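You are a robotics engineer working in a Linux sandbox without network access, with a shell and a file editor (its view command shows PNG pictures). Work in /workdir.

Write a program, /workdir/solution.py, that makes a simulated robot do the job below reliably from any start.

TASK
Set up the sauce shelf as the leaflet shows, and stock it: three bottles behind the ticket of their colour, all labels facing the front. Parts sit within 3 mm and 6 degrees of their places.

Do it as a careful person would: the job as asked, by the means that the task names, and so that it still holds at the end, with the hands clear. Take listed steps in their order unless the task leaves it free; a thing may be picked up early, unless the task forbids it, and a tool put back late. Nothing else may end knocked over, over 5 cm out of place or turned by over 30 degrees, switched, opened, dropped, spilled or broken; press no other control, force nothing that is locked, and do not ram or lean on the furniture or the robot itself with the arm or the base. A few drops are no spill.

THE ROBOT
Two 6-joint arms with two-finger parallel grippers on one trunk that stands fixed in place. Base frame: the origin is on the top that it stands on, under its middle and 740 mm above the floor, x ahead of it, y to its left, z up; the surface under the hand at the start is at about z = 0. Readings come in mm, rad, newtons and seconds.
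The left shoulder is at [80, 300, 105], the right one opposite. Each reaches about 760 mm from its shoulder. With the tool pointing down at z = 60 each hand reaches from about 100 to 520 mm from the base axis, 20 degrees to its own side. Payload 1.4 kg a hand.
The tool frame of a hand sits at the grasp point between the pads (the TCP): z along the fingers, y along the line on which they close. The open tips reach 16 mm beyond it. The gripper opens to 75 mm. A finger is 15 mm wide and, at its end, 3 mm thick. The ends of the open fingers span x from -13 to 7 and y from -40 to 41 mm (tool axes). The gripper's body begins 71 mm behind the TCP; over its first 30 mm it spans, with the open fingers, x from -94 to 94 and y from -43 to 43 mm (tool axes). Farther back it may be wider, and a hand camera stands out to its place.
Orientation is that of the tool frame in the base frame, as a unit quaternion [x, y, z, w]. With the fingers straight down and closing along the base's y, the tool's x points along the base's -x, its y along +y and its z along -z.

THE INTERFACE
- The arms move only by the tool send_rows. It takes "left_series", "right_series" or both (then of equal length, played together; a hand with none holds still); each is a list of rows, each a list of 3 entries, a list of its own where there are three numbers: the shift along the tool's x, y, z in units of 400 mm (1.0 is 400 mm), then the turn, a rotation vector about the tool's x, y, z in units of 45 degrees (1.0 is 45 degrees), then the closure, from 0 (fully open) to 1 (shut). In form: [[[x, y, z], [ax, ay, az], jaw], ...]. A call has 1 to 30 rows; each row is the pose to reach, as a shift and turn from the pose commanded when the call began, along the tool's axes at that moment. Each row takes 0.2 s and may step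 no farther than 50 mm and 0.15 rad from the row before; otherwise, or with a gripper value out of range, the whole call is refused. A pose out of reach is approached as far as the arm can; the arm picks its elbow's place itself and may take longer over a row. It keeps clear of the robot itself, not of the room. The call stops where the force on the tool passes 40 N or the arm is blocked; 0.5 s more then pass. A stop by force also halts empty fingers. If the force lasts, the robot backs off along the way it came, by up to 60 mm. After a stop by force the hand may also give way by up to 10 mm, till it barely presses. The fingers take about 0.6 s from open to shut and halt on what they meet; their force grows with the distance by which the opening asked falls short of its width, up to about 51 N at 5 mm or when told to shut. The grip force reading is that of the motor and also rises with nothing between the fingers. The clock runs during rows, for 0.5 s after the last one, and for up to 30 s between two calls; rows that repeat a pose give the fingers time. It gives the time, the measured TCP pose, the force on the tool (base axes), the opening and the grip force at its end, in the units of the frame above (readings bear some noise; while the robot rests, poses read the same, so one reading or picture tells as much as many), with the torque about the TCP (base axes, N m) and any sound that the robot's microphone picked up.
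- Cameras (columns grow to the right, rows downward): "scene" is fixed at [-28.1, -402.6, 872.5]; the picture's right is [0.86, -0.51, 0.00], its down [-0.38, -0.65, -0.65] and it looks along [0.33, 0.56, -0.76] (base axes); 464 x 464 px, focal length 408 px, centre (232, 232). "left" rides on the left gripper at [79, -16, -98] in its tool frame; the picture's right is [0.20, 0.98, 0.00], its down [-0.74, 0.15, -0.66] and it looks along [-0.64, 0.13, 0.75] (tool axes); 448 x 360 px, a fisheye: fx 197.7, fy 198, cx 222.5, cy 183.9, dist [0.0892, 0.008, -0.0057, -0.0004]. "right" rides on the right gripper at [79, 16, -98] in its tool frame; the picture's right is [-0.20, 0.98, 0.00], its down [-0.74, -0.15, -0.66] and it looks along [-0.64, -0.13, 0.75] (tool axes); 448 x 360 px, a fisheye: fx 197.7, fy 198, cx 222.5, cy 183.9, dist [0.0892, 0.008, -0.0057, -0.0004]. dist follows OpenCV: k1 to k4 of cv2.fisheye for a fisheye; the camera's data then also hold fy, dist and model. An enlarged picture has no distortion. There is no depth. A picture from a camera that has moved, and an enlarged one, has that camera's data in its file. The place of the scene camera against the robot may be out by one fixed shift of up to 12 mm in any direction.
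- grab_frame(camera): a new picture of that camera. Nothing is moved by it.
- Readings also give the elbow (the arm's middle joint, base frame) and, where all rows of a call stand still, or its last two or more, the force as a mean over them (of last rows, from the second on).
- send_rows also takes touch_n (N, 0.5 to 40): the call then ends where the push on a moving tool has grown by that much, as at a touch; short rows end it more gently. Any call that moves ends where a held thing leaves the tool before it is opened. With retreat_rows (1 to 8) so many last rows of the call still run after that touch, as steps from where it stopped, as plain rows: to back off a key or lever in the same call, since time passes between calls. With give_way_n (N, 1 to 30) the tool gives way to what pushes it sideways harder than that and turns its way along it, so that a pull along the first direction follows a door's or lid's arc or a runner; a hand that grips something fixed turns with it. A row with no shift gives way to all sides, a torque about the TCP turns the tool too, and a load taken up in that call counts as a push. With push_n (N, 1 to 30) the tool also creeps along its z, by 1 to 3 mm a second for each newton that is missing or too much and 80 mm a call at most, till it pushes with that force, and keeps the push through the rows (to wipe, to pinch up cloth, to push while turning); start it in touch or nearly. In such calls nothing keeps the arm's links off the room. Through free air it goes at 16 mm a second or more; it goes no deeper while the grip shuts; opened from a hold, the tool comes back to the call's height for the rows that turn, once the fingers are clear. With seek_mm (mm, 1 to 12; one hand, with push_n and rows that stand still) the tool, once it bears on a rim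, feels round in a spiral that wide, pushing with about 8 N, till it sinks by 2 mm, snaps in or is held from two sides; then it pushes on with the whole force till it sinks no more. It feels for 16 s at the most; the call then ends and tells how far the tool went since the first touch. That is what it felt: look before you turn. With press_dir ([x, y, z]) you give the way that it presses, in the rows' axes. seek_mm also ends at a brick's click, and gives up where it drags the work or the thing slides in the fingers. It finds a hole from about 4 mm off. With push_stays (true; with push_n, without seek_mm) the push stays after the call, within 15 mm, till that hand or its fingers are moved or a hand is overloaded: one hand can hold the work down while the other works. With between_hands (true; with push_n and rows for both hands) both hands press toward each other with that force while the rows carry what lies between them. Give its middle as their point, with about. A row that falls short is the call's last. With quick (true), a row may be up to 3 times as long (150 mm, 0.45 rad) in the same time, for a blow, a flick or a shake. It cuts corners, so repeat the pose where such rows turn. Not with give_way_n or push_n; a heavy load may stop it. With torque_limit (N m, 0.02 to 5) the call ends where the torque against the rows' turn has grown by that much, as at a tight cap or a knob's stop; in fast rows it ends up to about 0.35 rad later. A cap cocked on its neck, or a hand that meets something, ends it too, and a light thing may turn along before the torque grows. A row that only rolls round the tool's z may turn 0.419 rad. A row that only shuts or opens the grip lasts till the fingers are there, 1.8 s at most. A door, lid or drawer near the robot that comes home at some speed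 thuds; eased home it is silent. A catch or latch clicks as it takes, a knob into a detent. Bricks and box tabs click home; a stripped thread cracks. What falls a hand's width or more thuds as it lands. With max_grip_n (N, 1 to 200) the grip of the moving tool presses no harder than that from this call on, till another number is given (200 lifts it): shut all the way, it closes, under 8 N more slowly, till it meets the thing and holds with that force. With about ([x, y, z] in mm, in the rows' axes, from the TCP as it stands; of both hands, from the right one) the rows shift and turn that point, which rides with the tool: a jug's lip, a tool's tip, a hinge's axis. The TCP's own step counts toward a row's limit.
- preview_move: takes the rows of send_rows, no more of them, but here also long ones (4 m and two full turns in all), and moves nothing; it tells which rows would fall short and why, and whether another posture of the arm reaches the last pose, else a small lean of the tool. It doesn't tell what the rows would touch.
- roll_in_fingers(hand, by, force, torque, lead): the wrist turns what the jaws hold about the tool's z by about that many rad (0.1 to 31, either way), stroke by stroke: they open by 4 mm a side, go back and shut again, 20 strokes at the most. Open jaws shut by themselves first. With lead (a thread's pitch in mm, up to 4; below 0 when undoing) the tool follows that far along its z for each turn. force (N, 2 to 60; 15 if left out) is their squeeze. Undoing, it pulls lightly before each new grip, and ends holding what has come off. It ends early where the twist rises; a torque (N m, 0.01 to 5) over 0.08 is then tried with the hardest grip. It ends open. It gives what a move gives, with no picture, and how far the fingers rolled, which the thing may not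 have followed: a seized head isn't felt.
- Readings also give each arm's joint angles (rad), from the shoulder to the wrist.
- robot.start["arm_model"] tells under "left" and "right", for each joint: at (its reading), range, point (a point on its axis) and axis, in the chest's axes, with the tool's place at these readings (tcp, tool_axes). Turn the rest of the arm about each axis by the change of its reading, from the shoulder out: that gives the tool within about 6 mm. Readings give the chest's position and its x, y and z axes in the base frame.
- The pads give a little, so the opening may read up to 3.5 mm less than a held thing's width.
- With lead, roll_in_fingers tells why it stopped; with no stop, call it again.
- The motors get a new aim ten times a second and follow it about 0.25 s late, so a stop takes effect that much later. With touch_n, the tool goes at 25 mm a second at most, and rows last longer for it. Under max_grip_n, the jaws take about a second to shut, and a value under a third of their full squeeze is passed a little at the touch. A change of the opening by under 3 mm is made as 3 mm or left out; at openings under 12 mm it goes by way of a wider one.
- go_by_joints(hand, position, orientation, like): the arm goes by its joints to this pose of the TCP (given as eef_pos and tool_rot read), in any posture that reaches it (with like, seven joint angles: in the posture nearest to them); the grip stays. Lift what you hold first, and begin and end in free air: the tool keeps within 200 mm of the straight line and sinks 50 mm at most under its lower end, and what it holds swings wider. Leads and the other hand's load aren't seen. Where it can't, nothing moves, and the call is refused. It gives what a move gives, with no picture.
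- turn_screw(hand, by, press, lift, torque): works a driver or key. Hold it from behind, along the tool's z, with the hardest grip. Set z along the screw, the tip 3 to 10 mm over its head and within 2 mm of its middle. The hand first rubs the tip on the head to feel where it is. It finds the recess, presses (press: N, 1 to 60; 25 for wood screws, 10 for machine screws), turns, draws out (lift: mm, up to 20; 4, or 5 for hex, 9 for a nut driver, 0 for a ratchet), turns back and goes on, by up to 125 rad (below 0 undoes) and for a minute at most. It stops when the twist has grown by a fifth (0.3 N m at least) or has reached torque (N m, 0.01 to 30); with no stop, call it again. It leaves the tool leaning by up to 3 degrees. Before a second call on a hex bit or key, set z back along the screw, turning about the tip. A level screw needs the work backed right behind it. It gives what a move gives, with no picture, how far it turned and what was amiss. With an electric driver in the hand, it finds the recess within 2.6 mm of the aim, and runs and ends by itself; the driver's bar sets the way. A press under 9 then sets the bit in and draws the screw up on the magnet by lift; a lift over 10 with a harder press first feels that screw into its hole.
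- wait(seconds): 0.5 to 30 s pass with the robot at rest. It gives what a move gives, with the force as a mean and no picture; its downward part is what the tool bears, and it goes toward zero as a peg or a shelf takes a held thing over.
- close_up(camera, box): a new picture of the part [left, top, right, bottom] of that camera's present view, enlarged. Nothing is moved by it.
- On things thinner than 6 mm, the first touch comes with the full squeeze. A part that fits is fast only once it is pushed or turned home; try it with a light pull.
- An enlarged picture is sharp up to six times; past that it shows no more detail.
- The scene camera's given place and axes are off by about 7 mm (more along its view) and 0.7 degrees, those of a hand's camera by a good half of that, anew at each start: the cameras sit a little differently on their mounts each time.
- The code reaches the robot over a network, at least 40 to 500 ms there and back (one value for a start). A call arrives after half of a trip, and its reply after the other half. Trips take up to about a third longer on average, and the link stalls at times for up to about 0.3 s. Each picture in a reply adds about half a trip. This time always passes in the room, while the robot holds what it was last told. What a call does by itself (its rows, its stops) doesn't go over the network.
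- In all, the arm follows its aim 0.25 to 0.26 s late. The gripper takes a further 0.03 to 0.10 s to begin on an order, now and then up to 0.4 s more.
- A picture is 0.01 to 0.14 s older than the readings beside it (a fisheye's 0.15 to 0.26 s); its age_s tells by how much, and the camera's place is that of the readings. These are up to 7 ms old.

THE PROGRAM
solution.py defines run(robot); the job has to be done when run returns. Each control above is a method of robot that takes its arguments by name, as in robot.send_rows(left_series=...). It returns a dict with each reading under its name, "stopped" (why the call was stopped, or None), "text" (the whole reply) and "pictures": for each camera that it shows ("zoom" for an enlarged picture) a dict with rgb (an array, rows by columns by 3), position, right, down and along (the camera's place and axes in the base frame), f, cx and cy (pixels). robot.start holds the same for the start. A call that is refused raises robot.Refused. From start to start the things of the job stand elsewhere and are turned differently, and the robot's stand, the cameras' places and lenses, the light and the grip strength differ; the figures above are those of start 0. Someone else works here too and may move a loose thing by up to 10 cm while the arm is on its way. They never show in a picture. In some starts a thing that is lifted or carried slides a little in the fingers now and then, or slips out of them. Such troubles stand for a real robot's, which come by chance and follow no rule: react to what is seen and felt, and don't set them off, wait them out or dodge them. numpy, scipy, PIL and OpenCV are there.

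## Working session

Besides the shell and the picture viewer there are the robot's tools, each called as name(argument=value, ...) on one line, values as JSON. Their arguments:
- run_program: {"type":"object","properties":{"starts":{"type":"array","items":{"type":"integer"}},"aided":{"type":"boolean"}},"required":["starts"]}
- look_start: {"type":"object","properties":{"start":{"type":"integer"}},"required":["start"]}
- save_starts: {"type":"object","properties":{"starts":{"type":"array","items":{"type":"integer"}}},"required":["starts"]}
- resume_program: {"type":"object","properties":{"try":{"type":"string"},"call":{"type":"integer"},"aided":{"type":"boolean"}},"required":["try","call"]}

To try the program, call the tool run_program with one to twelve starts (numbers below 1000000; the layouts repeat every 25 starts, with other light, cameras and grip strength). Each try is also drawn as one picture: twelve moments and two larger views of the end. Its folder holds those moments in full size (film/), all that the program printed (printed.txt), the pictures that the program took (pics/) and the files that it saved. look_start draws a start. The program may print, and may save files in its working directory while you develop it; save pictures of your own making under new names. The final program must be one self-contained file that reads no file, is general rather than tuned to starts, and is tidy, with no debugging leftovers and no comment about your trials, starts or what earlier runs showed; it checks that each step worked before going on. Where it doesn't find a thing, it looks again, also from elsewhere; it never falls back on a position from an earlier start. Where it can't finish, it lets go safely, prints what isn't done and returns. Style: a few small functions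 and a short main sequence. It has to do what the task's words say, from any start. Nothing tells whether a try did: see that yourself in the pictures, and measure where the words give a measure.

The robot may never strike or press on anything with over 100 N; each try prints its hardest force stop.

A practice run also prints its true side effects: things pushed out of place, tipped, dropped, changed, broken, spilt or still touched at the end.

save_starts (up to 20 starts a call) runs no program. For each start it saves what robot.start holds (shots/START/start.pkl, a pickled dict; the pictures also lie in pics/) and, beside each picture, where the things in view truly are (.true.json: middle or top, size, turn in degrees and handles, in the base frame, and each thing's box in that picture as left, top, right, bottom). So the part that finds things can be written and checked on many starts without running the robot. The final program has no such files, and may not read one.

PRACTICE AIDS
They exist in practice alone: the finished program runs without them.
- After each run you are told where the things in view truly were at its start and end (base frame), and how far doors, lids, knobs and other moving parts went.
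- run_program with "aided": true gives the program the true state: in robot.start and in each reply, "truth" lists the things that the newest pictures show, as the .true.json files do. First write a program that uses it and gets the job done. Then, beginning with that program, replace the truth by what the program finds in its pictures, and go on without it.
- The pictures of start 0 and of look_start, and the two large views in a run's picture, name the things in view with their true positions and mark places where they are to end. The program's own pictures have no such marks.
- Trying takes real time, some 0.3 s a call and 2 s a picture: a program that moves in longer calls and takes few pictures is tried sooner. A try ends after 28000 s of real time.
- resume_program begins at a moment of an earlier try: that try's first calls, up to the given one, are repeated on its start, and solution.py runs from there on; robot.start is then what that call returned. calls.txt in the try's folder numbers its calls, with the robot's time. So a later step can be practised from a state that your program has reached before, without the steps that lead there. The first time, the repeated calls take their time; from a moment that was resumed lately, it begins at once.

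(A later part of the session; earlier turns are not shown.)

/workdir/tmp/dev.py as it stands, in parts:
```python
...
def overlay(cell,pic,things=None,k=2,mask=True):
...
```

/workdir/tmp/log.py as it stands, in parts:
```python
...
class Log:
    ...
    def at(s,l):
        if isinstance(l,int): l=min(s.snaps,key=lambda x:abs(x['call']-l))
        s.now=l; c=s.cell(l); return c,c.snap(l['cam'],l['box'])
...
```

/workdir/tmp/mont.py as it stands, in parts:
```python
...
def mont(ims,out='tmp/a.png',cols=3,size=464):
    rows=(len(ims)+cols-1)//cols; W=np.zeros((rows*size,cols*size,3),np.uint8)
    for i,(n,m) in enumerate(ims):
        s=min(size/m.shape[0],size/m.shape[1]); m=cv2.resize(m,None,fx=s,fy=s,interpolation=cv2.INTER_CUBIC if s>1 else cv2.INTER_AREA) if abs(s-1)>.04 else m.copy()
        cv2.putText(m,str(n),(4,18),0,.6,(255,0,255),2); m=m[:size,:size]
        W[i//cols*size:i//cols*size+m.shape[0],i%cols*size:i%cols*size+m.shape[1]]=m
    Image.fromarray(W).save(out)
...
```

run_program(starts=[3,4,7,8,18,19,22,14], aided=true)

```text
start 3: the program ran to its end; ended at 239 s after 108 calls; force stops 0; side effects: none; picture: runs/016_start3/film.png
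truly, at the start (base frame, mm): shelf deck middle [377.0, 269.0, 18.0], turned -175.0 degrees; lane divider middle [283.0, 475.0, 48.0], turned 29.0 degrees; lane divider middle [266.0, 505.0, 48.0], turned 29.0 degrees; lane divider middle [250.0, 535.0, 48.0], turned 29.0 degrees; lane divider middle [234.0, 565.0, 48.0], turned 29.0 degrees; front fence middle [217.0, 595.0, 45.0], turned 29.0 degrees; back board middle [176.0, 670.0, 94.0], turned 29.0 degrees; header sign middle [197.0, 631.0, 30.0], turned 29.0 degrees; price ticket middle [219.0, -92.0, 30.0], turned -92.0 degrees; mild sauce bottle middle [305.0, 25.0, 59.0], turned -55.0 degrees; mild sauce bottle middle [387.0, 107.0, 59.0], turned -140.0 degrees; mild sauce bottle middle [462.0, -76.0, 59.0], turned -80.0 degrees; price ticket middle [225.0, 64.0, 30.0], turned -92.0 degrees; medium sauce bottle middle [297.0, -57.0, 59.0], turned -99.0 degrees; medium sauce bottle middle [387.0, 25.0, 59.0], turned -30.0 degrees; medium sauce bottle middle [469.0, 107.0, 59.0], turned -160.0 degrees
truly, at the end (base frame, mm): shelf deck middle [377.0, 269.0, 18.0], turned -175.0 degrees; lane divider middle [283.0, 475.0, 48.0], turned 29.0 degrees; lane divider middle [266.0, 505.0, 48.0], turned 29.0 degrees; back board middle [176.0, 670.0, 94.0], turned 29.0 degrees; header sign middle [197.0, 631.0, 30.0], turned 29.0 degrees; price ticket middle [219.0, -92.0, 30.0], turned -92.0 degrees; mild sauce bottle middle [305.0, 25.0, 59.0], turned -55.0 degrees; mild sauce bottle middle [387.0, 107.0, 59.0], turned -140.0 degrees; mild sauce bottle middle [462.0, -76.0, 59.0], turned -80.0 degrees; price ticket middle [225.0, 64.0, 30.0], turned -92.0 degrees; medium sauce bottle middle [297.0,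 -57.0, 59.0], turned -99.0 degrees; medium sauce bottle middle [387.0, 25.0, 59.0], turned -30.0 degrees; medium sauce bottle middle [469.0, 107.0, 59.0], turned -160.0 degrees; price ticket middle [222.0, -14.0, 30.0], turned -92.0 degrees; hot sauce bottle middle [201.0, 208.0, 59.0], turned -19.0 degrees; hot sauce bottle middle [383.0, -78.0, 59.0], turned -110.0 degrees

start 4: the program ran to its end; ended at 227 s after 109 calls; force stops 0; side effects: none; picture: runs/016_start4/film.png
truly, at the start (base frame, mm): shelf deck middle [355.0, 199.0, 18.0], turned -80.0 degrees; lane divider middle [349.0, 372.0, 48.0], turned 6.0 degrees; lane divider middle [345.0, 406.0, 48.0], turned 6.0 degrees; lane divider middle [341.0, 440.0, 48.0], turned 6.0 degrees; lane divider middle [338.0, 473.0, 48.0], turned 6.0 degrees; front fence middle [334.0, 508.0, 45.0], turned 6.0 degrees; back board middle [325.0, 593.0, 94.0], turned 6.0 degrees; header sign middle [329.0, 549.0, 30.0], turned 6.0 degrees; price ticket middle [122.0, -48.0, 30.0], turned -96.0 degrees; mild sauce bottle middle [305.0, -75.0, 59.0], turned -55.0 degrees; mild sauce bottle middle [387.0, 7.0, 59.0], turned -140.0 degrees; mild sauce bottle middle [566.0, -130.0, 59.0], turned -59.0 degrees; price ticket middle [138.0, 107.0, 30.0], turned -96.0 degrees; medium sauce bottle middle [306.0, -170.0, 59.0], turned -120.0 degrees; medium sauce bottle middle [387.0, -75.0, 59.0], turned -30.0 degrees; medium sauce bottle middle [473.0, 15.0, 59.0], turned -174.0 degrees
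truly, at the end (base frame, mm): shelf deck middle [355.0, 199.0, 18.0], turned -80.0 degrees; lane divider middle [349.0, 372.0, 48.0], turned 6.0 degrees; lane divider middle [345.0, 406.0, 48.0], turned 6.0 degrees; lane divider middle [341.0, 440.0, 48.0], turned 6.0 degrees; lane divider middle [338.0, 473.0, 48.0], turned 6.0 degrees; front fence middle [334.0, 508.0, 45.0], turned 6.0 degrees; back board middle [325.0, 593.0, 94.0], turned 6.0 degrees; header sign middle [329.0, 549.0, 30.0], turned 6.0 degrees; price ticket middle [122.0, -48.0, 30.0], turned -96.0 degrees; mild sauce bottle middle [305.0, -75.0, 59.0], turned -55.0 degrees; mild sauce bottle middle [387.0, 7.0, 59.0], turned -140.0 degrees; mild sauce bottle middle [566.0, -130.0, 59.0], turned -59.0 degrees; price ticket middle [138.0, 107.0, 30.0], turned -96.0 degrees; medium sauce bottle middle [306.0, -170.0, 59.0], turned -120.0 degrees; medium sauce bottle middle [387.0, -75.0, 59.0], turned -30.0 degrees; medium sauce bottle middle [473.0, 15.0, 59.0], turned -174.0 degrees

start 7: the program crashed; ended at 81 s after 43 calls; force stops 0; side effects: none; picture: runs/016_start7/film.png
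truly, at the start (base frame, mm): shelf deck middle [358.0, 380.0, 18.0], turned -90.0 degrees; lane divider middle [229.0, 532.0, 48.0], turned 5.0 degrees; lane divider middle [226.0, 566.0, 48.0], turned 5.0 degrees; lane divider middle [224.0, 600.0, 48.0], turned 5.0 degrees; lane divider middle [221.0, 634.0, 48.0], turned 5.0 degrees; front fence middle [218.0, 669.0, 45.0], turned 5.0 degrees; back board middle [211.0, 754.0, 94.0], turned 5.0 degrees; header sign middle [215.0, 710.0, 30.0], turned 5.0 degrees; price ticket middle [111.0, 64.0, 30.0], turned -98.0 degrees; mild sauce bottle middle [305.0, 118.0, 59.0], turned -59.0 degrees; mild sauce bottle middle [387.0, 207.0, 59.0], turned -140.0 degrees; mild sauce bottle middle [472.0, 20.0, 59.0], turned -77.0 degrees; medium sauce bottle middle [306.0, 14.0, 59.0], turned -101.0 degrees; medium sauce bottle middle [390.0, 126.0, 59.0], turned -25.0 degrees; medium sauce bottle middle [486.0, 201.0, 59.0], turned -168.0 degrees; price ticket middle [122.0, 142.0, 30.0], turned -98.0 degrees
truly, at the end (base frame, mm): shelf deck middle [358.0, 380.0, 18.0], turned -90.0 degrees; lane divider middle [229.0, 532.0, 48.0], turned 5.0 degrees; lane divider middle [226.0, 566.0, 48.0], turned 5.0 degrees; lane divider middle [224.0, 600.0, 48.0], turned 5.0 degrees; lane divider middle [221.0, 634.0, 48.0], turned 5.0 degrees; front fence middle [218.0, 669.0, 45.0], turned 5.0 degrees; back board middle [211.0, 754.0, 94.0], turned 5.0 degrees; header sign middle [215.0, 710.0, 30.0], turned 5.0 degrees; price ticket middle [111.0, 64.0, 30.0], turned -98.0 degrees; mild sauce bottle middle [305.0, 118.0, 59.0], turned -59.0 degrees; mild sauce bottle middle [387.0, 207.0, 59.0], turned -140.0 degrees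; mild sauce bottle middle [472.0, 20.0, 59.0], turned -77.0 degrees; medium sauce bottle middle [306.0, 14.0, 59.0], turned -101.0 degrees; medium sauce bottle middle [390.0, 126.0, 59.0], turned -25.0 degrees; medium sauce bottle middle [486.0, 201.0, 59.0], turned -168.0 degrees; price ticket middle [122.0, 142.0, 30.0], turned -98.0 degrees
Traceback (most recent call last):
  File "solution.py", line 1240, in go
    try: run(robot)
         ~~~^^^^^^^
  File "solution.py", line 1252, in run
    find_fixtures(cell, pictures)
    ~~~~~~~~~~~~~^^^^^^^^^^^^^^^^
  File "solution.py", line 1187, in find_fixtures
    find_block(cell, pictures, cell.rack, [0.0, np.pi], spread(15, 4))
    ~~~~~~~~~~^^^^^^^^^^^^^^^^^^^^^^^^^^^^^^^^^^^^^^^^^^^^^^^^^^^^^^^^
  File "solution.py", line 1143, in find_block
    raise Setback(f"the {thing.shape.name} was not found")
<run_path>.Setback: the rack was not found

start 8: the program ran to its end; ended at 239 s after 109 calls; force stops 0; side effects: none; picture: runs/016_start8/film.png
truly, at the start (base frame, mm): shelf deck middle [359.0, 197.0, 18.0], turned -100.0 degrees; lane divider middle [303.0, 393.0, 48.0], turned -4.0 degrees; lane divider middle [305.0, 427.0, 48.0], turned -4.0 degrees; lane divider middle [307.0, 461.0, 48.0], turned -4.0 degrees; lane divider middle [309.0, 495.0, 48.0], turned -4.0 degrees; front fence middle [311.0, 530.0, 45.0], turned -4.0 degrees; back board middle [316.0, 615.0, 94.0], turned -4.0 degrees; header sign middle [314.0, 571.0, 30.0], turned -4.0 degrees; price ticket middle [169.0, -110.0, 30.0], turned -103.0 degrees; mild sauce bottle middle [305.0, -76.0, 59.0], turned -63.0 degrees; mild sauce bottle middle [387.0, 7.0, 59.0], turned -140.0 degrees; mild sauce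 bottle middle [515.0, -178.0, 59.0], turned -52.0 degrees; price ticket middle [203.0, 42.0, 30.0], turned -103.0 degrees; medium sauce bottle middle [298.0, -173.0, 59.0], turned -112.0 degrees; medium sauce bottle middle [387.0, -75.0, 59.0], turned -30.0 degrees; medium sauce bottle middle [544.0, 14.0, 59.0], turned -177.0 degrees
truly, at the end (base frame, mm): shelf deck middle [359.0, 197.0, 18.0], turned -100.0 degrees; lane divider middle [303.0, 393.0, 48.0], turned -4.0 degrees; lane divider middle [305.0, 427.0, 48.0], turned -4.0 degrees; lane divider middle [307.0, 461.0, 48.0], turned -4.0 degrees; lane divider middle [309.0, 495.0, 48.0], turned -4.0 degrees; front fence middle [311.0, 530.0, 45.0], turned -4.0 degrees; back board middle [316.0, 615.0, 94.0], turned -4.0 degrees; header sign middle [314.0, 571.0, 30.0], turned -4.0 degrees; price ticket middle [169.0, -110.0, 30.0], turned -103.0 degrees; mild sauce bottle middle [305.0, -76.0, 59.0], turned -63.0 degrees; mild sauce bottle middle [387.0, 7.0, 59.0], turned -140.0 degrees; mild sauce bottle middle [515.0, -178.0, 59.0], turned -52.0 degrees; price ticket middle [203.0, 42.0, 30.0], turned -103.0 degrees; medium sauce bottle middle [298.0, -173.0, 59.0], turned -112.0 degrees; medium sauce bottle middle [387.0, -75.0, 59.0], turned -30.0 degrees; medium sauce bottle middle [544.0, 14.0, 59.0], turned -177.0 degrees

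start 18: the program ran to its end; ended at 189 s after 107 calls; force stops 0; side effects: none; picture: runs/016_start18/film.png
truly, at the start (base frame, mm): shelf deck middle [377.0, 194.0, 18.0], turned -84.0 degrees; lane divider middle [261.0, 412.0, 48.0], turned -25.0 degrees; lane divider middle [276.0, 443.0, 48.0], turned -25.0 degrees; lane divider middle [290.0, 474.0, 48.0], turned -25.0 degrees; lane divider middle [304.0, 505.0, 48.0], turned -25.0 degrees; front fence middle [319.0, 537.0, 45.0], turned -25.0 degrees; back board middle [354.0, 614.0, 94.0], turned -25.0 degrees; header sign middle [336.0, 574.0, 30.0], turned -25.0 degrees; price ticket middle [150.0, -63.0, 30.0], turned -87.0 degrees; mild sauce bottle middle [305.0, -75.0, 59.0], turned -55.0 degrees; mild sauce bottle middle [387.0, 7.0, 59.0], turned -140.0 degrees; mild sauce bottle middle [532.0, -155.0, 59.0], turned -85.0 degrees; price ticket middle [143.0, 92.0, 30.0], turned -87.0 degrees; medium sauce bottle middle [304.0, -168.0, 59.0], turned -111.0 degrees; medium sauce bottle middle [387.0, -75.0, 59.0], turned -30.0 degrees; medium sauce bottle middle [473.0, 8.0, 59.0], turned -176.0 degrees
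truly, at the end (base frame, mm): shelf deck middle [377.0, 194.0, 18.0], turned -84.0 degrees; lane divider middle [261.0, 412.0, 48.0], turned -25.0 degrees; lane divider middle [276.0, 443.0, 48.0], turned -25.0 degrees; lane divider middle [290.0, 474.0, 48.0], turned -25.0 degrees; lane divider middle [304.0, 505.0, 48.0], turned -25.0 degrees; front fence middle [319.0, 537.0, 45.0], turned -25.0 degrees; back board middle [354.0, 614.0, 94.0], turned -25.0 degrees; header sign middle [336.0, 574.0, 30.0], turned -25.0 degrees; price ticket middle [150.0, -63.0, 30.0], turned -87.0 degrees; mild sauce bottle middle [305.0, -75.0, 59.0], turned -55.0 degrees; mild sauce bottle middle [387.0, 7.0, 59.0], turned -140.0 degrees; mild sauce bottle middle [532.0, -155.0, 59.0], turned -85.0 degrees; price ticket middle [143.0, 92.0, 30.0], turned -87.0 degrees; medium sauce bottle middle [304.0, -168.0, 59.0], turned -111.0 degrees; medium sauce bottle middle [387.0, -75.0, 59.0], turned -30.0 degrees; medium sauce bottle middle [473.0, 8.0, 59.0], turned -176.0 degrees

start 19: the program ran to its end; ended at 227 s after 110 calls; force stops 0; side effects: none; picture: runs/016_start19/film.png
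truly, at the start (base frame, mm): shelf deck middle [389.0, 190.0, 18.0], turned -90.0 degrees; lane divider middle [259.0, 380.0, 48.0], turned -10.0 degrees; lane divider middle [265.0, 414.0, 48.0], turned -10.0 degrees; lane divider middle [271.0, 447.0, 48.0], turned -10.0 degrees; lane divider middle [276.0, 481.0, 48.0], turned -10.0 degrees; front fence middle [282.0, 515.0, 45.0], turned -10.0 degrees; back board middle [296.0, 599.0, 94.0], turned -10.0 degrees; header sign middle [289.0, 556.0, 30.0], turned -10.0 degrees; price ticket middle [197.0, -178.0, 30.0], turned -87.0 degrees; mild sauce bottle middle [305.0, -75.0, 59.0], turned -55.0 degrees; mild sauce bottle middle [387.0, 7.0, 59.0], turned -140.0 degrees; mild sauce bottle middle [497.0, -193.0, 59.0], turned -64.0 degrees; price ticket middle [190.0, -22.0, 30.0], turned -87.0 degrees; medium sauce bottle middle [305.0, -157.0, 59.0], turned -115.0 degrees; medium sauce bottle middle [387.0, -75.0, 59.0], turned -30.0 degrees; medium sauce bottle middle [476.0, 16.0, 59.0], turned -166.0 degrees
truly, at the end (base frame, mm): shelf deck middle [389.0, 190.0, 18.0], turned -90.0 degrees; lane divider middle [259.0, 380.0, 48.0], turned -10.0 degrees; lane divider middle [265.0, 414.0, 48.0], turned -10.0 degrees; lane divider middle [271.0, 447.0, 48.0], turned -10.0 degrees; lane divider middle [276.0, 481.0, 48.0], turned -10.0 degrees; front fence middle [282.0, 515.0, 45.0], turned -10.0 degrees; back board middle [296.0, 599.0, 94.0], turned -10.0 degrees; header sign middle [289.0, 556.0, 30.0], turned -10.0 degrees; mild sauce bottle middle [305.0, -75.0, 59.0], turned -55.0 degrees; mild sauce bottle middle [387.0, 7.0, 59.0], turned -140.0 degrees; mild sauce bottle middle [497.0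, -193.0, 59.0], turned -64.0 degrees; price ticket middle [190.0, -22.0, 30.0], turned -87.0 degrees; medium sauce bottle middle [305.0, -157.0, 59.0], turned -115.0 degrees; medium sauce bottle middle [387.0, -75.0, 59.0], turned -30.0 degrees; medium sauce bottle middle [476.0, 16.0, 59.0], turned -166.0 degrees; price ticket middle [193.0, -100.0, 30.0], turned -87.0 degrees

start 22: the program crashed; ended at 90 s after 44 calls; force stops 0; side effects: none; picture: runs/016_start22/film.png
truly, at the start (base frame, mm): shelf deck middle [279.0, 294.0, 18.0], turned 97.0 degrees; lane divider middle [191.0, 494.0, 48.0], turned -25.0 degrees; lane divider middle [206.0, 525.0, 48.0], turned -25.0 degrees; lane divider middle [220.0, 556.0, 48.0], turned -25.0 degrees; lane divider middle [234.0, 587.0, 48.0], turned -25.0 degrees; front fence middle [249.0, 619.0, 45.0], turned -25.0 degrees; back board middle [285.0, 696.0, 94.0], turned -25.0 degrees; header sign middle [266.0, 656.0, 30.0], turned -25.0 degrees; price ticket middle [213.0, -81.0, 30.0], turned -89.0 degrees; mild sauce bottle middle [305.0, 25.0, 59.0], turned -55.0 degrees; mild sauce bottle middle [466.0, 217.0, 59.0], turned -138.0 degrees; mild sauce bottle middle [492.0, -96.0, 59.0], turned -52.0 degrees; price ticket middle [210.0, 75.0, 30.0], turned -89.0 degrees; medium sauce bottle middle [298.0, -59.0, 59.0], turned -117.0 degrees; medium sauce bottle middle [389.0, 27.0, 59.0], turned -15.0 degrees; medium sauce bottle middle [464.0, 120.0, 59.0], turned -167.0 degrees
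truly, at the end (base frame, mm): shelf deck middle [279.0, 294.0, 18.0], turned 97.0 degrees; lane divider middle [191.0, 494.0, 48.0], turned -25.0 degrees; lane divider middle [206.0, 525.0, 48.0], turned -25.0 degrees; lane divider middle [220.0, 556.0, 48.0], turned -25.0 degrees; lane divider middle [234.0, 587.0, 48.0], turned -25.0 degrees; front fence middle [249.0, 619.0, 45.0], turned -25.0 degrees; back board middle [285.0, 696.0, 94.0], turned -25.0 degrees; header sign middle [266.0, 656.0, 30.0], turned -25.0 degrees; price ticket middle [213.0, -81.0, 30.0], turned -89.0 degrees; mild sauce bottle middle [305.0, 25.0, 59.0], turned -55.0 degrees; mild sauce bottle middle [466.0, 217.0, 59.0], turned -138.0 degrees; mild sauce bottle middle [492.0, -96.0, 59.0], turned -52.0 degrees; price ticket middle [210.0, 75.0, 30.0], turned -89.0 degrees; medium sauce bottle middle [298.0, -59.0, 59.0], turned -117.0 degrees; medium sauce bottle middle [389.0, 27.0, 59.0], turned -15.0 degrees; medium sauce bottle middle [464.0, 120.0, 59.0], turned -167.0 degrees
Traceback (most recent call last):
  File "solution.py", line 1240, in go
    try: run(robot)
         ~~~^^^^^^^
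  File "solution.py", line 1252, in run
    find_fixtures(cell, pictures)
    ~~~~~~~~~~~~~^^^^^^^^^^^^^^^^
  File "solution.py", line 1187, in find_fixtures
    find_block(cell, pictures, cell.rack, [0.0, np.pi], spread(15, 4))
    ~~~~~~~~~~^^^^^^^^^^^^^^^^^^^^^^^^^^^^^^^^^^^^^^^^^^^^^^^^^^^^^^^^
  File "solution.py", line 1143, in find_block
    raise Setback(f"the {thing.shape.name} was not found")
<run_path>.Setback: the rack was not found

start 14: the program crashed; ended at 81 s after 44 calls; force stops 0; side effects: none; picture: runs/016_start14/film.png
truly, at the start (base frame, mm): shelf deck middle [374.0, 282.0, 18.0], turned -3.0 degrees; lane divider middle [382.0, 468.0, 48.0], turned 16.0 degrees; lane divider middle [372.0, 500.0, 48.0], turned 16.0 degrees; lane divider middle [363.0, 533.0, 48.0], turned 16.0 degrees; lane divider middle [353.0, 566.0, 48.0], turned 16.0 degrees; front fence middle [343.0, 599.0, 45.0], turned 16.0 degrees; back board middle [319.0, 681.0, 94.0], turned 16.0 degrees; header sign middle [332.0, 639.0, 30.0], turned 16.0 degrees; price ticket middle [102.0, 63.0, 30.0], turned -103.0 degrees; mild sauce bottle middle [305.0, 25.0, 59.0], turned -55.0 degrees; mild sauce bottle middle [387.0, 107.0, 59.0], turned -140.0 degrees; mild sauce bottle middle [521.0, -68.0, 59.0], turned -107.0 degrees; price ticket middle [139.0, 215.0, 30.0], turned -103.0 degrees; medium sauce bottle middle [303.0, -91.0, 59.0], turned -107.0 degrees; medium sauce bottle middle [387.0, 25.0, 59.0], turned -30.0 degrees; medium sauce bottle middle [472.0, 114.0, 59.0], turned -162.0 degrees
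truly, at the end (base frame, mm): shelf deck middle [374.0, 282.0, 18.0], turned -3.0 degrees; lane divider middle [382.0, 468.0, 48.0], turned 16.0 degrees; lane divider middle [372.0, 500.0, 48.0], turned 16.0 degrees; lane divider middle [363.0, 533.0, 48.0], turned 16.0 degrees; lane divider middle [353.0, 566.0, 48.0], turned 16.0 degrees; front fence middle [343.0, 599.0, 45.0], turned 16.0 degrees; back board middle [319.0, 681.0, 94.0], turned 16.0 degrees; header sign middle [332.0, 639.0, 30.0], turned 16.0 degrees; price ticket middle [102.0, 63.0, 30.0], turned -103.0 degrees; mild sauce bottle middle [305.0, 25.0, 59.0], turned -55.0 degrees; mild sauce bottle middle [387.0, 107.0, 59.0], turned -140.0 degrees; mild sauce bottle middle [521.0, -68.0, 59.0], turned -107.0 degrees; price ticket middle [139.0, 215.0, 30.0], turned -103.0 degrees; medium sauce bottle middle [303.0, -91.0, 59.0], turned -107.0 degrees; medium sauce bottle middle [387.0, 25.0, 59.0], turned -30.0 degrees; medium sauce bottle middle [472.0, 114.0, 59.0], turned -162.0 degrees
Traceback (most recent call last):
  File "solution.py", line 1240, in go
    try: run(robot)
         ~~~^^^^^^^
  File "solution.py", line 1252, in run
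    find_fixtures(cell, pictures)
    ~~~~~~~~~~~~~^^^^^^^^^^^^^^^^
  File "solution.py", line 1187, in find_fixtures
    find_block(cell, pictures, cell.rack, [0.0, np.pi], spread(15, 4))
    ~~~~~~~~~~^^^^^^^^^^^^^^^^^^^^^^^^^^^^^^^^^^^^^^^^^^^^^^^^^^^^^^^^
  File "solution.py", line 1143, in find_block
    raise Setback(f"the {thing.shape.name} was not found")
<run_path>.Setback: the rack was not found
```

```bash
cd /workdir; for s in 7 22 14; do grep -v "END [dfhbt]" runs/016_start$s/say.txt; done; cat > tmp/d3.py <<'E'
from log import *
ims=[]
for s in (7,22,14):
    G=Log(f'016_start{s}')
    for l in G.snaps[10:14]:
        c,p=G.at(l); ims.append((f"{s} {l['call']}",overlay(c,p,k=1,mask=False)))
mont(ims,cols=4,size=448)
E
python tmp/d3.py
```

```text
[28 44s c2]    locate deck ok 242 1.0 [ 6.7 12.8 12.4] [1.8 1.9 3.9]
[31 52s c4]    locate rack NO 615 0.54 [0. 0. 0.] [0. 0. 0.]
[33 54s c5]    locate rack NO 728 0.4 [ 0. -0. -0.] [-0.  0. -0.]
[35 59s c6]    locate rack NO 550 0.49 [ 0. -0. -0.] [-0.  0.  0.]
[38 69s c7]    locate rack NO 701 0.3 [ 0. -0. -0.] [-0. -0.  0.]
[40 72s c8]    locate rack NO 716 0.43 [-0. -0. -0.] [ 0.  0. -0.]
[43 81s c9]    locate rack NO 776 0.34 [ 0.  0. -0.] [0. 0. 0.]
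[43 81s c9] END rack [310. 670.   0.] 10.0
[28 43s c2]    locate deck ok 275 1.0 [-11.1  -6.1  10.7] [-3.   1.6  0.3]
[31 52s c5]    locate rack NO 714 0.52 [-0.  0. -0.] [-0.  0.  0.]
[34 63s c6]    locate rack NO 697 0.43 [-0.  0. -0.] [-0. -0.  0.]
[37 70s c7]    locate rack NO 630 0.42 [ 0.  0. -0.] [-0. -0. -0.]
[39 76s c7]    locate rack NO 693 0.51 [-0.  0. -0.] [-0. -0.  0.]
[44 90s c8]    locate rack NO 694 0.03 [ 0.  0. -0.] [0. 0. 0.]
[44 90s c9] END rack [-236. -200.    0.] -65.0
[28 42s c2]    locate deck ok 232 0.96 [ -5.7 -20.5   4.6] [ 1.   1.5 -4.6]
[31 49s c5]    locate rack NO 673 0.56 [0. 0. 0.] [ 0.  0. -0.]
[33 53s c6]    locate rack NO 754 0.55 [-0.  0. -0.] [ 0. -0. -0.]
[35 56s c6]    locate rack NO 503 0.47 [-0.  0. -0.] [-0. -0.  0.]
[38 66s c7]    locate rack NO 630 0.36 [0. 0. 0.] [ 0. -0. -0.]
[41 73s c8]    locate rack NO 817 0.39 [-0.  0.  0.] [0. 0. 0.]
[44 80s c9]    locate rack NO 802 0.29 [ 0.  0. -0.] [ 0. -0. -0.]
[44 80s c9] END rack [262. 544.   0.] -165.0
```

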